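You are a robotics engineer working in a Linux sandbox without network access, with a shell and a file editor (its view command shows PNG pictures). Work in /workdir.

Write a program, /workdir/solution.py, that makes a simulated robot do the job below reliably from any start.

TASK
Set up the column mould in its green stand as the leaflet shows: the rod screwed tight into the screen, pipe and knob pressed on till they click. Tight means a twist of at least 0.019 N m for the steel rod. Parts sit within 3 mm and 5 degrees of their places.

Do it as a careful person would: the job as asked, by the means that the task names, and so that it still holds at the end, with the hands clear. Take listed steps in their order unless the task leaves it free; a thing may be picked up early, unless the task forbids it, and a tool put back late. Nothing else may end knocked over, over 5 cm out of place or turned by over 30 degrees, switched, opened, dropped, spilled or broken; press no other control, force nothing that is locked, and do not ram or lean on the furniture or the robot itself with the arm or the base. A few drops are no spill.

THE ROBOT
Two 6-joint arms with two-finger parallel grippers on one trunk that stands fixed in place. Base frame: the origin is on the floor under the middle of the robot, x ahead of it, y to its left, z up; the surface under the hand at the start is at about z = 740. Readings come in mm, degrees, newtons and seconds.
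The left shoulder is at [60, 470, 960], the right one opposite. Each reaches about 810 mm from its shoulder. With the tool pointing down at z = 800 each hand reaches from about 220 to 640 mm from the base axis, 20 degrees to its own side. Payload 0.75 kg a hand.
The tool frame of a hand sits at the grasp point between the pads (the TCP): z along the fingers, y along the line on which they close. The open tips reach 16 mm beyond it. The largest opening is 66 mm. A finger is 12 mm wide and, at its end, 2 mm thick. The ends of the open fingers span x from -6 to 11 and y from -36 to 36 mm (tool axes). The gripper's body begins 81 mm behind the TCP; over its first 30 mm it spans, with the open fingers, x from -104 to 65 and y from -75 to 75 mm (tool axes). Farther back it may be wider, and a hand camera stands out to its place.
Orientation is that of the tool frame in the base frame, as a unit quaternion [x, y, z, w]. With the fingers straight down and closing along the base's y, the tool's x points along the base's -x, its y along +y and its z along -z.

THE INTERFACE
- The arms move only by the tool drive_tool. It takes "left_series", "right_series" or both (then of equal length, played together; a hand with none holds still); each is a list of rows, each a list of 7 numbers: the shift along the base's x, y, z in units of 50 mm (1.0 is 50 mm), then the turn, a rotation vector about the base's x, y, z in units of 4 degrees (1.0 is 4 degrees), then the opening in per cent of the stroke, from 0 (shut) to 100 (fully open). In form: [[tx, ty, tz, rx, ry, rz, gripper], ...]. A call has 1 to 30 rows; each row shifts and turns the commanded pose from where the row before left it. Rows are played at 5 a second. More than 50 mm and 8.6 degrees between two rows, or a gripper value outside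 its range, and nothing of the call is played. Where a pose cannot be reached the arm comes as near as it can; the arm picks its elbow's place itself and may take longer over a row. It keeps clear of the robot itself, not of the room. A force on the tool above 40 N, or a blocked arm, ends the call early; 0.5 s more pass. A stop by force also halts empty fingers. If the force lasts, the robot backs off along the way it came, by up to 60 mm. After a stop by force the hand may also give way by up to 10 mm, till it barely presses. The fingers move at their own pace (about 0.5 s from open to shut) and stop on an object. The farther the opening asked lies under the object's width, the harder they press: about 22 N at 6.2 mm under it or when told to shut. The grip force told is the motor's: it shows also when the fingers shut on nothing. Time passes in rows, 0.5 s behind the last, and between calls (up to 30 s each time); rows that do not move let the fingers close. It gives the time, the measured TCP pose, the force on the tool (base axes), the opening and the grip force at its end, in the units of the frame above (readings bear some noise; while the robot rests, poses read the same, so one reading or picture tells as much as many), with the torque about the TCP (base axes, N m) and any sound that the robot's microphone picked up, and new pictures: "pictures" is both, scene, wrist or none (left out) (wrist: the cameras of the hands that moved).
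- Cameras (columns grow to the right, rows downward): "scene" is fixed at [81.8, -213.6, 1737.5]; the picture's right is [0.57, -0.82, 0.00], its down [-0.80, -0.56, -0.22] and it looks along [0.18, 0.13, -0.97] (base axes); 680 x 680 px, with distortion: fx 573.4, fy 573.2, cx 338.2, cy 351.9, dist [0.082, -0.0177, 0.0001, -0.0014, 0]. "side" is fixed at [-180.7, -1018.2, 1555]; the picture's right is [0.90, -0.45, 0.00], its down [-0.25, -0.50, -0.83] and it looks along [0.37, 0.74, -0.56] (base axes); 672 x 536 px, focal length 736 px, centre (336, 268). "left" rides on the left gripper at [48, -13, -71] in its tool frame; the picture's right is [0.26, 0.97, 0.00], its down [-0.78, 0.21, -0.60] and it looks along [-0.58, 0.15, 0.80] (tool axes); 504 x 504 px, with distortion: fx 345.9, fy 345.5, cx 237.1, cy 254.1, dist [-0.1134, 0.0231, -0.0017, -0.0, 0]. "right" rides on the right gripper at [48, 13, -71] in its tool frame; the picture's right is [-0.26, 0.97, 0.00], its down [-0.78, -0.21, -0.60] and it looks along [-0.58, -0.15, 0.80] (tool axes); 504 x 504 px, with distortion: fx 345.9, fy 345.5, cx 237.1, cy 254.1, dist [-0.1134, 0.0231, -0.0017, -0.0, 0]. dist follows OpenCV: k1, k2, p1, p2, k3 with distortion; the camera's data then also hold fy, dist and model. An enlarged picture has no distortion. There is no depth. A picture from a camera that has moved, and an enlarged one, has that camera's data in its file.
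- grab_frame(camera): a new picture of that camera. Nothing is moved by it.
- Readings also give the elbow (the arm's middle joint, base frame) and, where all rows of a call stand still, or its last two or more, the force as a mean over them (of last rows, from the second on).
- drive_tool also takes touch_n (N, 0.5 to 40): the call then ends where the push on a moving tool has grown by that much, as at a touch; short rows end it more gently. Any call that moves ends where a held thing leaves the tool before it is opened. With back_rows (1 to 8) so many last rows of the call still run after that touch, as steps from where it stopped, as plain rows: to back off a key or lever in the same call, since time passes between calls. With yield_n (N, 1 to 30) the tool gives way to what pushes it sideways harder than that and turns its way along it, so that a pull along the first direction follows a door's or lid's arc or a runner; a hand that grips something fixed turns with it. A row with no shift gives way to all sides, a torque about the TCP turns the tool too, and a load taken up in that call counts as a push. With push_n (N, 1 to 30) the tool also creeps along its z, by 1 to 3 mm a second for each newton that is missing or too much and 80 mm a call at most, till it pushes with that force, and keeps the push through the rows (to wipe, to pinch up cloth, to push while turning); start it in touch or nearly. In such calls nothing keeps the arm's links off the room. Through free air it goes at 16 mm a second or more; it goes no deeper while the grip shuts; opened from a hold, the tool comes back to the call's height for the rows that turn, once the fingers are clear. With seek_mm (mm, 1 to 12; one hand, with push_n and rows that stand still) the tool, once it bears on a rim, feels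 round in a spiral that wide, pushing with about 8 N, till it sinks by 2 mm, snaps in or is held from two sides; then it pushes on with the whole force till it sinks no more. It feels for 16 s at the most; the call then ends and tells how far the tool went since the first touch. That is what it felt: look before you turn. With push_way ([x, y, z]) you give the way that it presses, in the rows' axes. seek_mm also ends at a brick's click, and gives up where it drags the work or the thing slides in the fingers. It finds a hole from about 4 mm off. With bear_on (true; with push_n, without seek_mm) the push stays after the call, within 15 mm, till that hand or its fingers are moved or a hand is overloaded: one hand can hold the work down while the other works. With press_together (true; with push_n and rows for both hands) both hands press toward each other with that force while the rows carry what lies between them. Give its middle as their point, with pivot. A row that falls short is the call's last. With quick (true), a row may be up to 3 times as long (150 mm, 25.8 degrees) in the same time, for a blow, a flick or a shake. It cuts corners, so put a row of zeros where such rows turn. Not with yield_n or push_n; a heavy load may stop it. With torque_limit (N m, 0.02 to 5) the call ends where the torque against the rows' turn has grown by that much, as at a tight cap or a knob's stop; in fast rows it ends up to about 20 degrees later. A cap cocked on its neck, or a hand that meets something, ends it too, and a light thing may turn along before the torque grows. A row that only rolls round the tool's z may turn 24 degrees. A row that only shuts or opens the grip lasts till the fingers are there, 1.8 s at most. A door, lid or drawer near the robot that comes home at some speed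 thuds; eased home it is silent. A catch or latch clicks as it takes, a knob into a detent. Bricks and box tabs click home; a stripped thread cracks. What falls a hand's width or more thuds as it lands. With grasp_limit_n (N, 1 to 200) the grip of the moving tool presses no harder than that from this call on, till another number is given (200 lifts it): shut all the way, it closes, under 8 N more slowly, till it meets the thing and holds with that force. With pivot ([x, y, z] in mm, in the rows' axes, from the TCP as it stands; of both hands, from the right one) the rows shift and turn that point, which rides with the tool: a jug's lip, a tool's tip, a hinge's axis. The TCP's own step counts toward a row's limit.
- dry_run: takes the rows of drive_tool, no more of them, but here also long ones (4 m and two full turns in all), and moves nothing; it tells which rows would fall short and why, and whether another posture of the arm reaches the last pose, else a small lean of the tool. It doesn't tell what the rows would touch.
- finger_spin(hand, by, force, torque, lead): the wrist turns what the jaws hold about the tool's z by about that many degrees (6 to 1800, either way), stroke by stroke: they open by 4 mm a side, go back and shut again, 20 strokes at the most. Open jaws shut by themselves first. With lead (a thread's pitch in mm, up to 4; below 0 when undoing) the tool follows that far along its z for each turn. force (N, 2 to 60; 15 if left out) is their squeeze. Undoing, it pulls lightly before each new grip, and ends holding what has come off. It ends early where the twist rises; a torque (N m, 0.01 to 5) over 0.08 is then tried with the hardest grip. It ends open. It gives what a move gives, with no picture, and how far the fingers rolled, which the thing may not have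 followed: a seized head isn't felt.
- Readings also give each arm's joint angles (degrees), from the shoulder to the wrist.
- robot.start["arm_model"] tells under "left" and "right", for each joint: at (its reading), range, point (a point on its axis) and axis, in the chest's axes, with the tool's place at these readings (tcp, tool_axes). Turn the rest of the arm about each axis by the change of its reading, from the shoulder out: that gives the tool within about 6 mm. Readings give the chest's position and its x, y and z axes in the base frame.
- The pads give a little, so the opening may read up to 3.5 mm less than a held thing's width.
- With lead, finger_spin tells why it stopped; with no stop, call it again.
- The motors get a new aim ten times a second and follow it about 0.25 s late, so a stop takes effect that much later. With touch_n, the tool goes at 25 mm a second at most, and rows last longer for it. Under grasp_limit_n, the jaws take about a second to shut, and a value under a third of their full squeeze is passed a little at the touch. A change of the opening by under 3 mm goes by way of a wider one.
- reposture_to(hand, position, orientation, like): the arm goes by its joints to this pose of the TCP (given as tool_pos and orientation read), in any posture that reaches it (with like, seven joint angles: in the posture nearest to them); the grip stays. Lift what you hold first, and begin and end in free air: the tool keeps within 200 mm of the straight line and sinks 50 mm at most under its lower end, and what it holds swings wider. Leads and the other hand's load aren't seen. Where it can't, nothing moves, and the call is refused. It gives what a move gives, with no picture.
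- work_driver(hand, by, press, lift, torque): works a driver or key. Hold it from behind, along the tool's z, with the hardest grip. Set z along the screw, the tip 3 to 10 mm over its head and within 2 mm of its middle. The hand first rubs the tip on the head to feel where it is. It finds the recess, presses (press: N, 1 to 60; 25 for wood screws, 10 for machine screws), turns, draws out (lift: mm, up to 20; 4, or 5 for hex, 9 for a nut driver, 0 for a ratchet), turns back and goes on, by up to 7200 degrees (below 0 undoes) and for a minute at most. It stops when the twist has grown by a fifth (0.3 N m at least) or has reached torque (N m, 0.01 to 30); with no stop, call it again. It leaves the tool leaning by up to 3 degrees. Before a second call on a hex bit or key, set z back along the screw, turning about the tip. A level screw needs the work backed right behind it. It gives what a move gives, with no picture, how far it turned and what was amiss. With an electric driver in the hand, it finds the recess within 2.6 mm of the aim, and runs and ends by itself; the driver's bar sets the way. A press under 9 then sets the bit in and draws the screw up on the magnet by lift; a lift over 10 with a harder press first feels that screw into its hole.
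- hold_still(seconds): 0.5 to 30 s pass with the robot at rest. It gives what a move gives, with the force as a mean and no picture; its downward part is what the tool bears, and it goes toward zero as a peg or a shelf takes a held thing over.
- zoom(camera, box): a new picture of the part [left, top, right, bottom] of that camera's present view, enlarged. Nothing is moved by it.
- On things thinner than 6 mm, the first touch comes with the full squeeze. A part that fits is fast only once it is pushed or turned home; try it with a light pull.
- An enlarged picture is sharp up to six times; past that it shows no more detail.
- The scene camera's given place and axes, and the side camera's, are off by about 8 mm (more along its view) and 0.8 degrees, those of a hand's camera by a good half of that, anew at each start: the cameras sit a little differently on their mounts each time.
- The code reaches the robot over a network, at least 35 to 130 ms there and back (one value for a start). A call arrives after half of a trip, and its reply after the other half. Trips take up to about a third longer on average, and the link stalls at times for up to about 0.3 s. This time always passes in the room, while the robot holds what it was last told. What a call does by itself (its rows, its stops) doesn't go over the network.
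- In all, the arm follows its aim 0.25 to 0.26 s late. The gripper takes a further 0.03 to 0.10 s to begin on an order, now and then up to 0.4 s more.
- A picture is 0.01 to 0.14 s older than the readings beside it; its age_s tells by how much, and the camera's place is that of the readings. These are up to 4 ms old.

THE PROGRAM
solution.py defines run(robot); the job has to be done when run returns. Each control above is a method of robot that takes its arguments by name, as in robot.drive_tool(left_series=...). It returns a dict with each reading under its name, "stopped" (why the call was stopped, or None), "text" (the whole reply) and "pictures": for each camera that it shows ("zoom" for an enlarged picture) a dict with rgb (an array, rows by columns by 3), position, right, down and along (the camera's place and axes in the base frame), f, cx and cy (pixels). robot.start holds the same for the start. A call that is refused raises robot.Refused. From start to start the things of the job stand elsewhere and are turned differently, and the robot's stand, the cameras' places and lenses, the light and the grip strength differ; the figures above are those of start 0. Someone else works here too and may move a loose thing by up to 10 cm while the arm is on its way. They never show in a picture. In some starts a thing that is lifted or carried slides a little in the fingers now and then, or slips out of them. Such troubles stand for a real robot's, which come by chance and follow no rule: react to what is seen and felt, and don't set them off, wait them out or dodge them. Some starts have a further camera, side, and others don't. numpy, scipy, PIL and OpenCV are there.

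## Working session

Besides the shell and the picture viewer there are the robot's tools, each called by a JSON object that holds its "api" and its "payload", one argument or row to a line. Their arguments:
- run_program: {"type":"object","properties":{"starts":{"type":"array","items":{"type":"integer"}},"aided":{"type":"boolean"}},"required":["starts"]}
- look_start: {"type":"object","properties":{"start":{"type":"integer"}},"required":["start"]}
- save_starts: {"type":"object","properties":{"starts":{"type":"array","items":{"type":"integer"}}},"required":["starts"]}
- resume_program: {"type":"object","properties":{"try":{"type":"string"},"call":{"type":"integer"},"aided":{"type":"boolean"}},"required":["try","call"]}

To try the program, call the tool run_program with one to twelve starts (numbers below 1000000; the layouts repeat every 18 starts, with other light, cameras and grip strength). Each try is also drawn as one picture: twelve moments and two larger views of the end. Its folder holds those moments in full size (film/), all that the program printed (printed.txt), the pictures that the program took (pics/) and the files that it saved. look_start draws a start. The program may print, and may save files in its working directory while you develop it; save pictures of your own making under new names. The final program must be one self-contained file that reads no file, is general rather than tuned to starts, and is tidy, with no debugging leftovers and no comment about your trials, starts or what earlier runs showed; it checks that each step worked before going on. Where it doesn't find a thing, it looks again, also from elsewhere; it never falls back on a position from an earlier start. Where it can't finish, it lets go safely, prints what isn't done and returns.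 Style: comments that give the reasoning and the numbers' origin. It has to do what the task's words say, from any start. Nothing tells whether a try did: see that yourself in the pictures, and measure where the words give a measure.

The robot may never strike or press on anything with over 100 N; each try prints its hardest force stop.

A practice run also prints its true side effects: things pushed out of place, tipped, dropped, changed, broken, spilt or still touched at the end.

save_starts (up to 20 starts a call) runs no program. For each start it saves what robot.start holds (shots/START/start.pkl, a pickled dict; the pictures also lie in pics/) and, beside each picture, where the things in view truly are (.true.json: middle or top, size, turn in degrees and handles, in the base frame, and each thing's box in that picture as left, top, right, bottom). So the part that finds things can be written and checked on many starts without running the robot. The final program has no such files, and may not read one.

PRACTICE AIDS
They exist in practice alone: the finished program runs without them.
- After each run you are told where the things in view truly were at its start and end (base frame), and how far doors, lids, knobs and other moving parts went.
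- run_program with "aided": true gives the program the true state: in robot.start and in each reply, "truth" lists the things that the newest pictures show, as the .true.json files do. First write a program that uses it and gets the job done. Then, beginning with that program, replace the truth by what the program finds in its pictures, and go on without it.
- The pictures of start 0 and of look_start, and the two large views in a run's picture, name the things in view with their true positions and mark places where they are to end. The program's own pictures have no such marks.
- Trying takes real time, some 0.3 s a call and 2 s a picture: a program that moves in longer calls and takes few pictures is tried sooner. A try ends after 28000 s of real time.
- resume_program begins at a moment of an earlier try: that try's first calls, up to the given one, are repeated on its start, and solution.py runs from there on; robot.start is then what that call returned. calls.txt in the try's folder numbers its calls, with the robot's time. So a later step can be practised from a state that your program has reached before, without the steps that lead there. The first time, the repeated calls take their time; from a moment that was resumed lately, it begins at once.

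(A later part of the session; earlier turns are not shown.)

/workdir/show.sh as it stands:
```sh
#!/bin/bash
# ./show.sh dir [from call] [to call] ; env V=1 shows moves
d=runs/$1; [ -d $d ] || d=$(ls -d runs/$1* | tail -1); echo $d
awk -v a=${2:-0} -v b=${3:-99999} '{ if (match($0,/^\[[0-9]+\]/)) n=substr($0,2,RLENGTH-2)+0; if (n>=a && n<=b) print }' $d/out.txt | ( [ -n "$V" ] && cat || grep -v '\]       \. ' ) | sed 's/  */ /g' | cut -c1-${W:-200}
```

```bash
cd /workdir; V=1 W=175 ./show.sh 035_start6 0 175
```

```text
runs/035_start6
[1] . move left [ 336.3 139.1 1035.5] err [ 1.3 0. -1.1] 0.5 F [ 10.7 -14.3 5.3]
[2] . move left [ 327. 305.2 1041.9] err [-0.5 0.7 3.6] 1.0 F [11.2 -7.1 4.9]
[3] . move left [ 318.2 471.8 1043.8] err [-1.7 1.9 3.7] 0.5 F [ 6. -1.2 -0.2]
[4] . move left [ 319. 470.4 1039.6] err [-0.9 0.5 -0.5] 0.4 F [3.9 0.5 6.1]
[5] . move right [ 347.9 -319.9 1040.6] err [0.5 0.1 2.9] 0.2 F [11.9 8. 5.1]
[6] . move right [ 318. -472.5 1042. ] err [-1.9 -2.4 1.9] 0.5 F [10.9 1.3 3.1]
[7] . move right [ 319.5 -469.6 1037.3] err [-0.4 0.5 -2.8] 1.0 F [-0.8 -1.1 4.5]
[8] survey holder bias [0. 0.] {'holder': [7, -8], 'stand': [2, -9], 'cup': [7, -10], 'screen': [6, -10], 'pipe': [2, -12], 'guide': [9, -8], 'collar': [2, -12], 'knob': [6, -
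[9] calibrate left True [ 49.3 -12.7 -70.5]
[10] calibrate right True [ 46.7 12.7 -71.9]
[10] plan stand [595.5 -64. ]->[595.5 -64. ] right cost 4.7 lean 40 yaws 0 -15
[11] . move right [ 381.2 -360.5 970.7] err [-2. 3.1 -2.3] 0.6 F [ 1.2 -0.8 5.2]
[12] . move right [ 454.9 -236.3 886.2] err [-4.7 0.1 -9.7] 0.8 F [-7.5 -5.8 2.4]
[13] . move right [ 533.6 -107.6 852.1] err [-2.4 1.5 -6.7] 0.7 F [-11.4 -9.6 3.5]
[14] . move right [ 534.9 -106.5 822.8] err [-1.1 2.6 4. ] 0.7 F [1.9 2. 4.6]
[15] fit mould to stand [595.5 -65.2 729.5] tilt [2.6 0.8] q 0.84 n 163 moved [ -0. -1.2 -10.5] | stand [594.0, -55.0] z740.0 t0 y-89.0
[15] skew right [ 0.8 -2.6 0. ]
[16] . move right [ 478.8 -214.8 907.1] err [ 7.1 -1.4 4.3] 1.8 F [11.3 8.3 -4.8]
[17] . move right [ 396. -345.5 965. ] err [ 0.2 -3.7 1.6] 0.9 F [11.2 5.3 -0.7]
[18] . move right [ 320.7 -472.7 1039.9] err [ 0.8 -2.6 -0.2] 0.7 F [ 1.4 1. -7.1]
[19] . move right [ 320.3 -471.4 1042.5] err [ 0.4 -1.3 2.4] 0.6 F [10.9 -0.6 5.2]
[20] survey stand bias [0. 0.] {'holder': [569, -233], 'stand': [2, -9], 'cup': [7, -10], 'screen': [6, -10], 'pipe': [2, -12], 'guide': [9, -8], 'collar': [2, -12], 'knob': [
[20] Done: finding the stand (t=33.1)
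[21] survey stand bias [4.1 0.1] {'holder': [573, -233], 'stand': [6, -9], 'cup': [11, -10], 'screen': [11, -9], 'pipe': [6, -12], 'guide': [13, -7], 'collar': [6, -11], 'knob
[21] plan collar [464.1 57.6]->[464.1 57.6] left cost 1.1 lean 25 yaws 15 15
[22] . move left [340.9 372.9 990.8] err [-1.9 -1.7 -1.8] 0.2 F [-0.2 0.6 6.4]
[23] . move left [373.3 232.3 916.2] err [-5.2 1.5 -6. ] 0.7 F [-7.6 6.4 1.7]
[24] . move left [410. 87.2 846. ] err [-4.2 0.1 -5.8] 0.6 F [-6.7 9.6 3.5]
[25] . move left [415.3 84.3 853. ] err [ 1.1 -2.8 1.2] 0.4 F [-5.6 6.9 -3.9]
[26] fit collar [457.5 74.1 736.5] tilt [2.4 2.2] q 0.99 n 165 moved [ 4.7 -4.2 -3.5] | collar [458.0, 69.0] z740.0 t0 y126.0
[26] skew left [ 2.2 -2.4 0. ]
[27] . move left [457.9 83.2 799.5] err [-2.9 3.6 -7.4] 1.0 F [-10.3 8.3 4.7]
[28] fit collar [461.8 74. 738.8] tilt [ 0.1 -0.1] q 0.86 n 226 moved [-0.6 -4.6 0.7] | collar [458.0, 69.0] z740.0 t0 y126.0
[29] . collar miss [0.8 4. ] h 47.8 tilt 0.4 push 0.5 F [-8.7 9.7 4.8] Tz 0.01 w 65.7 | collar [459.0, 68.0] z739.0 t3 y126.0
[30] . collar miss [ 0.4 -1.2] h 46.2 tilt 0.7 push 0.9 F [-12.1 10.3 5.2] Tz -0.11 w 65.7 | collar [459.0, 65.0] z736.0 t11 y126.0
[31] . collar miss [ 0.4 -2.8] h 45.1 tilt 0.9 push 3.2 F [-8.7 5.7 8.1] Tz -0.11 w 65.7 | collar [459.0, 64.0] z734.0 t14 y127.0
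[32] . collar miss [-0.9 1.1] h 38.0 tilt 0.6 push -0.3 F [-3.7 1.9 4.3] Tz 0.09 w 65.7 | collar [462.0, 67.0] z731.0 t30 y124.0
[33] . collar miss [-1. 2.5] h 32.8 tilt 0.8 push 0.1 F [-5.2 4.9 4.8] Tz 0.12 w 65.7 | collar [462.0, 67.0] z728.0 t42 y125.0
[34] . collar miss [1. 2.5] h 33.0 tilt 0.2 push -0.3 F [0.3 0.8 4.4] Tz 0.07 w 65.7 | collar [452.0, 56.0] z724.0 t69 y131.0
[35] . collar miss [0.2 2.7] h 31.1 tilt 0.4 push 0.3 F [-4.9 6. 5. ] Tz 0.08 w 65.7 | collar [452.0, 56.0] z724.0 t69 y131.0
[35] feed collar to 32: 31.1 miss [0.2 2.7] push 0.3 | collar [452.0, 56.0] z724.0 t69 y131.0
[36] grip left 0 -> 4.9
[36] Trouble with bringing the stand within reach: the fingers missed the collar (t=57.1)
[36] ['run', 'draw_stand', 'pick', 'grasp', 'pinch']
[37] . move left [460.6 76.5 780.5] err [-0.1 0. -0.2] 0.0 F [0.4 1.1 4.6]
[38] grip left 17 -> 16.6
[39] . move left [458.7 77.9 819.2] err [-0.9 1.1 -5.1] 0.5 F [ 0.3 0.8 -7.9]
[40] . move right [ 318.8 -470. 1042.5] err [-1.5 1.4 0. ] 0.3 F [ 3.7 0.5 -0.4]
[41] grip right 66 -> 66.1
[42] . move left [422.5 193.5 886.1] err [4.6 0.3 1.9] 0.4 F [11.8 -7.7 -4.5]
[43] . move left [371.2 333.5 966.8] err [2.3 2. 4.7] 1.0 F [11. -5.9 -0.4]
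[44] . move left [ 320.3 471.2 1038. ] err [ 0.4 1.3 -2.1] 0.5 F [ 0.9 -0.5 -8.2]
[45] . move left [ 319.8 470.6 1040.4] err [-0.1 0.7 0.3] 0.3 F [ 1.4 1. -8.3]
[46] survey stand bias [4.1 0.1] {'holder': [573, -233], 'stand': [6, -9], 'cup': [11, -10], 'screen': [11, -9], 'pipe': [6, -12], 'guide': [13, -7], 'collar': [7, -12], 'knob
[46] plan collar [466.6 47.6]->[466.6 47.6] left cost 1.2 lean 25 yaws 0 0
[47] . move left [342.9 375.3 991.3] err [-3.6 0. -1.9] 0.6 F [0.4 1. 5.9]
[48] . move left [381.7 231.8 914.6] err [-4.7 -0.5 -7.9] 0.9 F [-8.9 7.4 1.2]
[49] . move left [422.9 88. 847. ] err [-3.5 -1.4 -4.8] 0.6 F [-9.2 9.4 2.3]
[50] . move left [425.5 88.5 848.2] err [-0.9 -0.9 -3.6] 0.4 F [ 1.4 -3.6 -5. ]
[51] fit collar [464.2 67.1 738.3] tilt [ 0.8 -0.3] q 0.98 n 166 moved [ 4.6 -4.5 -1.7] | collar [460.0, 60.0] z740.0 t0 y117.0
[51] skew left [ 2. -3.3 0. ]
[52] . move left [464.8 67.6 807.6] err [ 0.4 -0.4 -0.1] 0.4 F [-12.6 10.7 1.4]
[53] fit collar [463.5 62.6 739.7] tilt [-0.2 0. ] q 0.90 n 229 moved [-2.3 -4. 0.7] | collar [460.0, 60.0] z740.0 t0 y117.0
[54] . collar miss [2.9 4.1] h 53.4 tilt 0.2 push 0.3 F [-7.5 8.2 4.5] Tz -0.04 w 65.6 | collar [460.0, 60.0] z740.0 t0 y117.0
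[55] . collar miss [2.2 1.6] h 50.8 tilt 0.1 push -0.7 F [-3.4 3.3 3.7] Tz -0.03 w 65.6 | collar [460.0, 60.0] z740.0 t0 y117.0
[56] . collar miss [0.1 1.8] h 44.6 tilt 0.5 push -0.6 F [-5.9 6.1 3.7] Tz -0.11 w 65.6 | collar [460.0, 60.0] z740.0 t0 y117.0
[57] . collar miss [-0.5 1.2] h 40.4 tilt 0.6 push -0.2 F [-5.9 6.3 4.2] Tz -0.06 w 65.6 | collar [460.0, 60.0] z740.0 t0 y117.0
[58] . collar miss [-0.2 1.1] h 37.5 tilt 0.6 push 0.3 F [-6. 5.2 4.9] Tz -0.01 w 65.6 | collar [460.0, 60.0] z740.0 t0 y117.0
[59] . collar miss [ 1.2 -1.2] h 35.8 tilt 0.5 push -0.6 F [ 1.9 -2.3 4.1] Tz -0.11 w 65.6 | collar [460.0, 60.0] z740.0 t0 y117.0
[60] . collar miss [ 0. -0.4] h 30.5 tilt 0.1 push -0.0 F [1.3 0. 4.7] Tz -0.02 w 65.6 | collar [460.0, 60.0] z740.0 t0 y117.0
[60] feed collar to 32: 30.5 miss [ 0. -0.4] push -0.0 | collar [460.0, 60.0] z740.0 t0 y117.0
[61] grip left 0 -> 56.0
[62] . move left [459.3 63.7 803.8] err [-2. 0.9 -2.3] 0.7 F [-0.4 0.5 -9. ]
[63] fit collar [460. 63.2 762.5] tilt [ 0.3 -0.3] q 0.99 n 166 moved [-1.1 -0.4 0.1] | collar [457.0, 60.0] z762.0 t1 y116.0
[63] load collar pinch [-0.7 -0.1 0.3] h 30.0 axis [-24.9 0.3] w 56.0
[64] . move left [396.6 98.4 801. ] err [-0.3 -0.2 -3.4] 0.8 F [ 10.3 -10.1 -6.1]
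[65] . move left [396.4 265.6 804. ] err [-2.6 4.4 -2.3] 2.4 F [-10.7 2.7 3.3]
[66] . move left [399.9 262.4 805.3] err [ 0.9 1.2 -1. ] 0.8 F [11.9 -2.7 -6.3]
[67] fit collar [399.7 261.8 763.9] tilt [ 0.4 -0.7] q 1.00 n 166 moved [-0. 0.1 -0.1] | collar [397.0, 262.0] z762.0 t1 y70.0
[67] load collar pinch [-0.8 -0.1 0.4] h 30.2 axis [-25. 0.3] w 56.0
[68] . collar miss [ 2.3 -0.8] h 24.1 tilt 0.2 push -8.2 F [ 9.7 -3.7 -2.1] Tz -0.21 w 56.0 | collar [399.0, 260.0] z762.0 t1 y70.0
[69] . collar miss [ 1.6 -0.5] h 22.6 tilt 0.5 push -6.8 F [ 8.9 -2.1 -0.6] Tz -0.19 w 56.0 | collar [398.0, 260.0] z760.0 t1 y70.0
[70] . collar miss [0.9 0.1] h 22.0 tilt 0.4 push -6.4 F [ 0.4 0.5 -0.7] Tz 0.19 w 56.0 | collar [397.0, 261.0] z759.0 t1 y70.0
[71] . collar miss [-0.6 0.1] h 21.2 tilt 0.5 push -3.9 F [ 4.9 -1.1 2.4] Tz -0.22 w 56.0 | collar [396.0, 261.0] z758.0 t1 y70.0
[72] . collar miss [-1.1 0.9] h 20.2 tilt 0.3 push -2.0 F [-5.4 2.1 3.9] Tz 0.12 w 56.0 | collar [395.0, 262.0] z758.0 t1 y70.0
[73] . collar miss [-2.3 0.9] h 18.1 tilt 0.2 push -0.1 F [-1.6 1.3 6.2] Tz -0.21 w 56.0 | collar [394.0, 262.0] z756.0 t1 y70.0
[74] . collar miss [-4.7 2. ] h 13.6 tilt 0.9 push -2.0 F [-9.4 3.4 3.8] Tz 0.08 w 56.0 | collar [392.0, 263.0] z751.0 t1 y70.0
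[75] . collar miss [-3.8 1.6] h 9.8 tilt 1.2 push -1.0 F [-8.9 4. 5. ] Tz -0.18 w 56.0 | collar [393.0, 262.0] z747.0 t1 y70.0
[76] . collar miss [-1.6 0.5] h 6.1 tilt 0.7 push -0.2 F [-8.9 2.6 6. ] Tz -0.19 w 56.0 | collar [395.0, 261.0] z743.0 t1 y70.0
[77] . collar miss [-0.8 0.1] h 2.2 tilt 0.7 push -0.1 F [-8.9 3.3 6.2] Tz -0.22 w 56.0 | collar [396.0, 261.0] z740.0 t1 y70.0
[78] . collar miss [ 3.7 -2. ] h 1.9 tilt 0.5 push 2.9 F [-0.4 0.5 9.5] Tz -0.16 w 56.0 | collar [400.0, 259.0] z740.0 t0 y70.0
[79] . collar miss [ 4.2 -2.3] h 1.9 tilt 0.8 push 4.1 F [ 3.8 -1.2 10.8] Tz -0.25 w 56.0 | collar [400.0, 259.0] z740.0 t1 y70.0
[79] feed collar to -30: 1.9 miss [ 4.2 -2.3] push 4.1 | collar [400.0, 259.0] z740.0 t1 y70.0
[80] . move left [403. 259.1 783.5] err [ 0.1 -0.2 0.2] 0.0 F [ 0.1 -1.3 6.2]
[81] grip left 66 -> 66.0
[82] . move left [401.2 260.7 828.9] err [-1.2 -0.6 -3.5] 0.7 F [-1. -0.6 -9.1]
[83] . move left [401.4 260.5 829.4] err [ 0.2 -0.2 0.5] 0.0 F [-0.7 0.4 -4.8]
[84] . move left [363.6 361.2 938.7] err [ 3.1 -4.1 4.2] 2.1 F [ 0.6 -0.7 -8.1]
[85] . move left [ 324.7 471.7 1042.7] err [4.8 1.8 2.6] 1.8 F [ 0.5 -1.7 -7.1]
[86] . move left [ 320.6 470.7 1041.9] err [0.7 0.8 1.8] 0.7 F [11.4 -1. 3.5]
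[86] plan stand [599.6 -63.9]->[419.1 -54.9] right cost 3.5 lean 35 yaws 0 -45
[87] . move right [ 318.3 -469.9 1044.1] err [-0.5 0.1 1.6] 0.5 F [ 0.7 -0.4 -0.4]
[88] . move right [ 389.6 -349.2 963.7] err [-4.3 -0.6 -6.3] 0.8 F [-6.6 -3.3 0.4]
[89] . move right [ 464.7 -225.5 891. ] err [-4.2 1.7 -6.6] 0.9 F [-10.4 -5.9 1.4]
[90] . move right [ 542.5 -103.9 821. ] err [-1.5 1.8 -4.1] 0.6 F [-12.4 -9.5 3.6]
[91] . move right [ 543.8 -104.6 821. ] err [-0.2 1.1 -4.1] 0.4 F [ 8.3 5. -6.4]
[92] fit mould to stand [597.8 -62.8 733.4] tilt [ 0.2 -0. ] q 0.82 n 173 moved [-1.8 1. -6.6] | stand [594.0, -55.0] z740.0 t0 y-89.0
[92] skew right [ 0.8 -2.8 0. ]
[93] . move right [574.2 -40.5 781.7] err [-0.7 -2.1 -4.6] 0.5 F [-16.9 -15.7 2.8]
[94] fit stand [598.4 -62.9 733.7] tilt [-0.3 0.2] q 0.98 n 130 moved [ 0.2 -0.1 0.2] | stand [594.0, -55.0] z740.0 t0 y-89.0
[95] . stand miss [-1.1 -2.3] h 33.2 tilt 0.2 push -0.1 F [-10.8 -9. 4.4] Tz -0.02 w 34.2 | stand [594.0, -55.0] z740.0 t0 y-89.0
[96] . stand miss [-2.1 -1. ] h 28.8 tilt 0.2 push -0.5 F [-15.5 -15. 4.4] Tz -0.01 w 34.2 | stand [594.0, -55.0] z740.0 t0 y-89.0
[97] . stand miss [-1.2 0.4] h 25.8 tilt 0.1 push 0.3 F [-16. -14.5 5.4] Tz -0.02 w 34.2 | stand [594.0, -55.0] z740.0 t0 y-89.0
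[98] . stand miss [-0.7 0.7] h 22.5 tilt 0.3 push -0.6 F [-11.5 -10.2 4.2] Tz 0.0 w 34.2 | stand [594.0, -55.0] z740.0 t0 y-89.0
[99] . stand miss [-0.5 1. ] h 22.0 tilt 0.4 push 1.2 F [-7.9 -7. 6.1] Tz -0.05 w 34.2 | stand [594.0, -55.0] z740.0 t0 y-89.0
[100] . stand miss [-0.3 1.2] h 21.9 tilt 0.4 push 0.7 F [-8.4 -7.1 5.5] Tz -0.07 w 34.2 | stand [594.0, -55.0] z740.0 t0 y-89.0
[101] . stand miss [0.9 1.9] h 22.0 tilt 0.4 push 1.2 F [-18.1 -15.2 6.8] Tz 0.07 w 33.8 | stand [594.0, -55.0] z740.0 t0 y-89.0
[102] . stand miss [0.9 1.9] h 22.0 tilt 0.4 push 1.8 F [-3.8 -2.8 6.5] Tz -0.04 w 33.9 | stand [594.0, -55.0] z740.0 t0 y-89.0
[103] . stand miss [1.7 2.4] h 22.0 tilt 0.8 push 4.1 F [11.1 9.9 8.3] Tz -0.1 w 33.9 | stand [594.0, -55.0] z740.0 t0 y-89.0
[103] feed stand to 21: 22.0 miss [1.7 2.4] push 4.1 | stand [594.0, -55.0] z740.0 t0 y-89.0
[104] grip right 0 -> 9.1
[106] . move right [412.1 -35.8 768.9] err [13.5 -6.4 2.5] 1.3 F [ 16.1 10.7 -11.7]
[107] . move right [412.2 -35.9 769.1] err [ 0.1 -0.1 0.2] 0.4 F [12.8 10. -3.4]
[108] grip right 34 -> 34.2
[109] . move right [404.3 -31.8 803.3] err [-8.8 4.3 -1.1] 1.1 F [ 8.7 11.1 -9. ]
[110] . move right [362.6 -95.2 881.3] err [-0.9 1.5 -2. ] 1.0 F [ 6.8 12.5 -4.2]
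[111] . move right [361.4 -97.4 823.8] err [-2.1 -0.7 -1.3] 0.8 F [1.4 3. 4.6]
[112] fit mould to stand [439.8 -64.1 737.3] tilt [-1.9 1.3] q 0.88 n 177 moved [20.7 -9.2 -2.7] | stand [425.0, -47.0] z740.0 t0 y-88.0
[112] skew right [ 2.1 -0.9 -0. ]
[112] Done: bringing the stand within reach (t=161.4)
[113] . move right [ 357.9 -193.4 905.1] err [ 6.9 -2.8 1.3] 2.1 F [ 7.7 9. -5.1]
[114] . move right [ 333.5 -333.8 957.6] err [-2. -3.5 -1.4] 0.5 F [ 0.2 0.8 -8.1]
[115] . move right [ 323.3 -470.6 1042.3] err [ 3.4 -0.5 2.2] 0.5 F [-8.4 1.1 -6.2]
[116] . move right [ 320.6 -470. 1041.3] err [0.7 0.1 1.2] 0.1 F [11.9 0.1 3.7]
[117] survey cup bias [4.1 0.1] {'holder': [573, -233], 'stand': [7, -10], 'cup': [11, -10], 'screen': [11, -9], 'pipe': [6, -12], 'guide': [13, -7], 'knob': [11, -7], 'rod': 
[117] plan cup [ 416.4 -179.1]->[432.1 -57.4] right cost 0.6 lean 15 yaws 15 0
[117] plan cup [ 416.4 -179.1]->[ 416.4 -179.1] right cost 0.0 lean 0 yaws 15 15
[118] . move right [ 319.6 -470. 1041.2] err [-1. 0. -0.1] 0.2 F [10.9 0.4 4.8]
[119] . move right [ 352.4 -343.4 940.7] err [-3.1 -0.8 -3.4] 0.9 F [ 1.4 -0.1 5.3]
[120] . move right [ 384.7 -217.7 838.9] err [-5.7 -2.5 -8. ] 1.4 F [-8.8 -6.3 2.5]
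[121] . move right [ 390.7 -214.3 846.2] err [ 0.3 0.9 -0.7] 0.4 F [ 0.1 -0.9 -7.5]
[122] fit cup [ 403.6 -173.2 737.4] tilt [ 1.6 -1.4] q 0.99 n 135 moved [ 3.2 5.9 -2.6] | cup [405.0, -169.0] z740.0 t0 y-85.0
[122] skew right [ 0.7 -2.5 -0. ]
[123] . move right [ 402.7 -176. 789.7] err [-4.1 -0.2 -2.6] 0.4 F [-7.8 -7.2 3.6]
[124] fit cup [ 406.6 -176.1 737.8] tilt [0.1 0.2] q 1.00 n 179 moved [-0.2 -0.2 1. ] | cup [405.0, -169.0] z740.0 t0 y-85.0
[125] . cup miss [-2.3 1.6] h 36.6 tilt 0.1 push -0.7 F [-9. -6.4 4.4] Tz 0.08 w 66.3 | cup [405.0, -169.0] z740.0 t0 y-85.0
[126] . cup miss [-1.6 2.5] h 34.1 tilt 0.1 push -1.0 F [-7. -4. 4.2] Tz 0.06 w 66.3 | cup [405.0, -169.0] z740.0 t0 y-85.0
[127] . cup miss [0.9 1.6] h 31.5 tilt 0.5 push -0.4 F [-2.1 -0.7 5.2] Tz 0.07 w 66.3 | cup [405.0, -169.0] z740.0 t0 y-85.0
[128] . cup miss [1.5 1.5] h 28.0 tilt 0.5 push -0.6 F [0.4 1.2 5. ] Tz 0.06 w 66.3 | cup [405.0, -169.0] z740.0 t0 y-85.0
[129] . cup miss [0.8 0.7] h 24.2 tilt 0.4 push -2.2 F [-3.3 -1.9 3.1] Tz -0.02 w 66.3 | cup [405.0, -169.0] z740.0 t0 y-85.0
[130] . cup miss [0.7 0.3] h 21.4 tilt 0.3 push -0.8 F [2.1 3.4 4.8] Tz 0.08 w 66.3 | cup [405.0, -169.0] z740.0 t0 y-85.0
[131] . cup miss [0.5 0. ] h 18.3 tilt 0.1 push -0.4 F [1.9 2.1 5.2] Tz 0.06 w 66.3 | cup [405.0, -169.0] z740.0 t0 y-85.0
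[131] feed cup to 18: 18.3 miss [0.5 0. ] push -0.4 | cup [405.0, -169.0] z740.0 t0 y-85.0
[132] grip right 0 -> 57.6
[133] . move right [ 405.6 -177.3 790.6] err [-1.6 -1.4 -1.5] 0.5 F [ 2.2 1.9 -6.5]
[134] fit cup [ 405.2 -177.7 761.1] tilt [0.5 0.6] q 1.00 n 147 moved [ 0.4 -0. -0.2] | cup [404.0, -171.0] z763.0 t1 y-86.0
[134] load cup pinch [-0.1 -0. 0. ] h 18.1 axis [-15.1 0. ] w 57.6
[134] viewpoint [0. 0. 0.] doubt 0.13
[135] . move right [ 407. -177.4 867.5] err [ 1.4 -0.1 -3.1] 0.6 F [ 0.1 -0.6 -7.9]
[136] . move right [432.7 -59.7 864.5] err [ 0.4 -2.5 -6.1] 0.7 F [-11.4 -12.4 0.3]
[137] . move right [432.5 -54.1 819.4] err [0.2 3.1 0.9] 0.4 F [2.3 2.2 4. ]
[138] fit cup [432.5 -54.3 789.8] tilt [-0.2 0.3] q 0.95 n 131 moved [ 0.1 0. -0.1] | cup [429.0, -46.0] z793.0 t0 y-92.0
[138] load cup pinch [-0.1 0. 0. ] h 18.2 axis [-15. 0.] w 57.6
[138] fit mould to stand [428.2 -56.1 737. ] tilt [-0.1 0.8] q 0.96 n 68 moved [-4. 1.2 -3. ] | stand [425.0, -47.0] z740.0 t0 y-88.0
[138] skew right [ 1.5 -2.5 -0. ]
[139] fit cup [432.5 -53.9 789.8] tilt [-0.1 -0.5] q 0.99 n 134 moved [-0. 0. 0.] | cup [429.0, -46.0] z792.0 t0 y-92.0
[139] load cup pinch [-0.1 -0. 0. ] h 18.2 axis [-15. 0.] w 57.6
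[139] fit mould to stand [428.3 -54.8 737.4] tilt [-0. -0.] q 1.00 n 70 moved [0.2 0.2 0.3] | stand [425.0, -47.0] z740.0 t0 y-88.0
[140] fit stand [428.5 -54.7 737.6] tilt [-0. -0.] q 1.00 n 69 moved [0.2 0.1 0.2] | stand [425.0, -47.0] z740.0 t0 y-88.0
[141] . move right [427.1 -55.2 809. ] err [-1.5 -0.6 -1.9] 0.6 F [2.6 1.4 3.9]
[142] . cup miss [-1.5 -0.4] h 39.4 tilt 0.3 push 0.1 F [2.3 1.1 4.9] Tz -0.01 w 57.6 | cup [424.0, -47.0] z780.0 t0 y-91.0
[143] . cup miss [-3.9 -3. ] h 33.2 tilt 0.9 push -1.2 F [-11.9 -13.1 2.1] Tz -0.08 w 57.6 | cup [422.0, -49.0] z773.0 t1 y-91.0
[144] . cup miss [-3.1 -2.2] h 30.7 tilt 0.9 push -0.4 F [-11.2 -12.1 3.1] Tz -0.02 w 57.6 | cup [422.0, -48.0] z770.0 t1 y-91.0
[144] feed cup to 31: 30.7 miss [-3.1 -2.2] push -0.4 | cup [422.0, -48.0] z770.0 t1 y-91.0
[145] fit cup [425.4 -56.9 768.1] tilt [0.6 0.6] q 0.98 n 133 moved [ 0. -0. 0.] | cup [422.0, -48.0] z770.0 t1 y-91.0
[145] load cup pinch [-0.1 0. 0. ] h 18.1 axis [-15. 0.] w 57.6
[145] fit mould to stand [427.9 -55.6 737.4] tilt [-0.1 0. ] q 0.95 n 65 moved [-0.4 -0.7 0. ] | stand [425.0, -47.0] z740.0 t0 y-88.0
[146] fit stand [427.7 -55.7 737.4] tilt [-0.1 0. ] q 0.96 n 68 moved [-0.1 -0.1 -0. ] | stand [425.0, -47.0] z740.0 t0 y-88.0
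[147] . cup miss [-0.5 0. ] h 29.7 tilt 0.5 push -0.8 F [-4.9 -7. 3.2] Tz -0.04 w 57.6 | cup [424.0, -47.0] z770.0 t1 y-91.0
[148] . cup miss [-0. 0.3] h 27.6 tilt 0.4 push -0.1 F [-4. -5. 4.1] Tz 0.0 w 57.6 | cup [425.0, -47.0] z768.0 t1 y-91.0
[149] . cup miss [0.1 0.6] h 26.1 tilt 0.4 push -1.1 F [-2.5 -2.9 3.2] Tz 0.03 w 57.6 | cup [425.0, -47.0] z766.0 t0 y-91.0
[150] . cup miss [1.3 1.8] h 25.5 tilt 0.1 push -0.7 F [2.8 2.7 4. ] Tz -0.02 w 57.6 | cup [426.0, -45.0] z766.0 t0 y-91.0
[151] . cup miss [-0.4 -0.1] h 21.5 tilt 0.0 push -0.4 F [3.3 3.7 4.3] Tz 0.01 w 57.6 | cup [424.0, -47.0] z762.0 t0 y-91.0
[152] . cup miss [-0.5 -0.1] h 20.8 tilt 0.0 push 0.5 F [-3.1 -3.7 4.9] Tz -0.02 w 57.6 | cup [424.0, -47.0] z761.0 t0 y-91.0
[153] . cup miss [-0.3 -0.3] h 19.5 tilt 0.0 push -0.1 F [-3.8 -3.9 4.3] Tz 0.04 w 57.6 | cup [424.0, -47.0] z760.0 t0 y-91.0
[153] feed cup to 19: 19.5 miss [-0.3 -0.3] push -0.1 | cup [424.0, -47.0] z760.0 t0 y-91.0
[154] . cup miss [-0.5 0. ] h 15.6 tilt 0.1 push 0.4 F [-2.1 -2.8 4.9] Tz 0.03 w 57.6 | cup [424.0, -47.0] z756.0 t0 y-91.0
[155] . cup miss [-0.3 0. ] h 13.8 tilt 0.1 push 3.1 F [-2.9 -2. 7.9] Tz 0.04 w 57.6 | cup [424.0, -47.0] z754.0 t0 y-91.0
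[156] . cup miss [-0. 0.3] h 13.7 tilt 0.2 push 6.1 F [-6.6 -6.9 11.1] Tz 0.03 w 57.6 | cup [424.0, -47.0] z754.0 t0 y-91.0
[157] . cup miss [0.6 0.9] h 13.6 tilt 0.3 push 6.8 F [-3.9 -4.6 11.9] Tz 0.04 w 57.6 | cup [425.0, -46.0] z754.0 t0 y-91.0
[157] feed cup to 6: 13.6 miss [0.6 0.9] push 6.8 | cup [425.0, -46.0] z754.0 t0 y-91.0
[158] fit cup [428. -55. 751.1] tilt [0.1 0.1] q 0.80 n 148 moved [-0.3 -0.2 0.2] | cup [425.0, -46.0] z754.0 t0 y-91.0
[158] load cup pinch [-0.3 -0.1 0.1] h 18.0 axis [-15.5 -0. ] w 57.6
[159] . move right [428.3 -54.5 780.3] err [ 0. 0.3 -0.2] 0.1 F [-6.6 -6. 1.5]
[160] grip right 66 -> 66.3
[161] . move right [427.6 -55.9 801.7] err [-1.4 -0.9 -8.5] 0.5 F [-0.6 -1. -8.1]
[162] grip right 66 -> 66.3
[162] viewpoint [0. 0. 0.] doubt 0.21
[163] . move right [399.2 -89.7 857.7] err [ 1.1 -0.8 -3.2] 0.4 F [11.1 12.4 -3.7]
[164] . move right [396.4 -90.3 857.5] err [-1.7 -1.4 -3.4] 0.8 F [ 3.8 2.3 -5.7]
[165] fit mould to stand [428.3 -55.3 736.3] tilt [-0.5 -0.5] q 0.91 n 131 moved [ 0.2 -0.3 -3.7] | stand [425.0, -47.0] z740.0 t0 y-88.0
[165] skew right [ 1. -1.9 -0. ]
[166] fit cup [427.1 -56. 750.5] tilt [0.6 0.4] q 0.99 n 149 moved [-0.1 0.3 0.8] | cup [425.0, -46.0] z754.0 t0 y-91.0
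[166] inspect cup [-0.1 0.3 0. ] 0.7816785522901366 0.758541607937859 (t=222.3)
[166] Done: the cup in the stand (t=222.3)
[167] . move right [ 378.6 -184.3 905.4] err [1.3 0.9 2.2] 0.3 F [10.5 9.9 -3.2]
[168] . move right [ 350.5 -329.1 973.5] err [ 1.9 -1.4 1.9] 0.6 F [10.5 7.2 -1. ]
[169] . move right [ 319.1 -471.2 1038.9] err [-0.8 -1.1 -1.2] 0.7 F [ 1.1 1.4 -7.2]
[170] . move right [ 319.4 -470.4 1040.7] err [-0.5 -0.3 0.6] 0.1 F [ 1.6 -0.7 -3.2]
[171] survey screen bias [4.1 0.1] {'holder': [573, -233], 'stand': [7, -12], 'screen': [11, -9], 'pipe': [6, -12], 'guide': [13, -7], 'knob': [11, -7], 'rod': [11, -8], 'coll
[171] plan screen [ 371.6 -277.4]->[432.5 -58.6] right cost 0.7 lean 15 yaws -45 0
[171] plan screen [ 371.6 -277.4]->[ 371.6 -277.4] right cost 0.1 lean 0 yaws 15 15
[172] . move right [ 322. -376.5 951.8] err [-1.4 1.5 0.9] 0.7 F [ 1.5 -0.8 6. ]
[173] . move right [ 323.1 -270.4 839.4] err [-5.2 -3.3 -3.8] 0.7 F [-5.6 -6.9 2.8]
[174] . move right [ 328. -266.1 841.3] err [-0.3 1. -1.9] 0.3 F [-8.5 -7.3 0.5]
[175] fit screen [ 365.4 -281. 737.4] tilt [0.2 0.6] q 0.97 n 68 moved [ 5.3 -2.5 -2.6] | screen [361.0, -268.0] z740.0 t0 y102.0
[175] skew right [ 1.6 -2.1 -0. ]
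```

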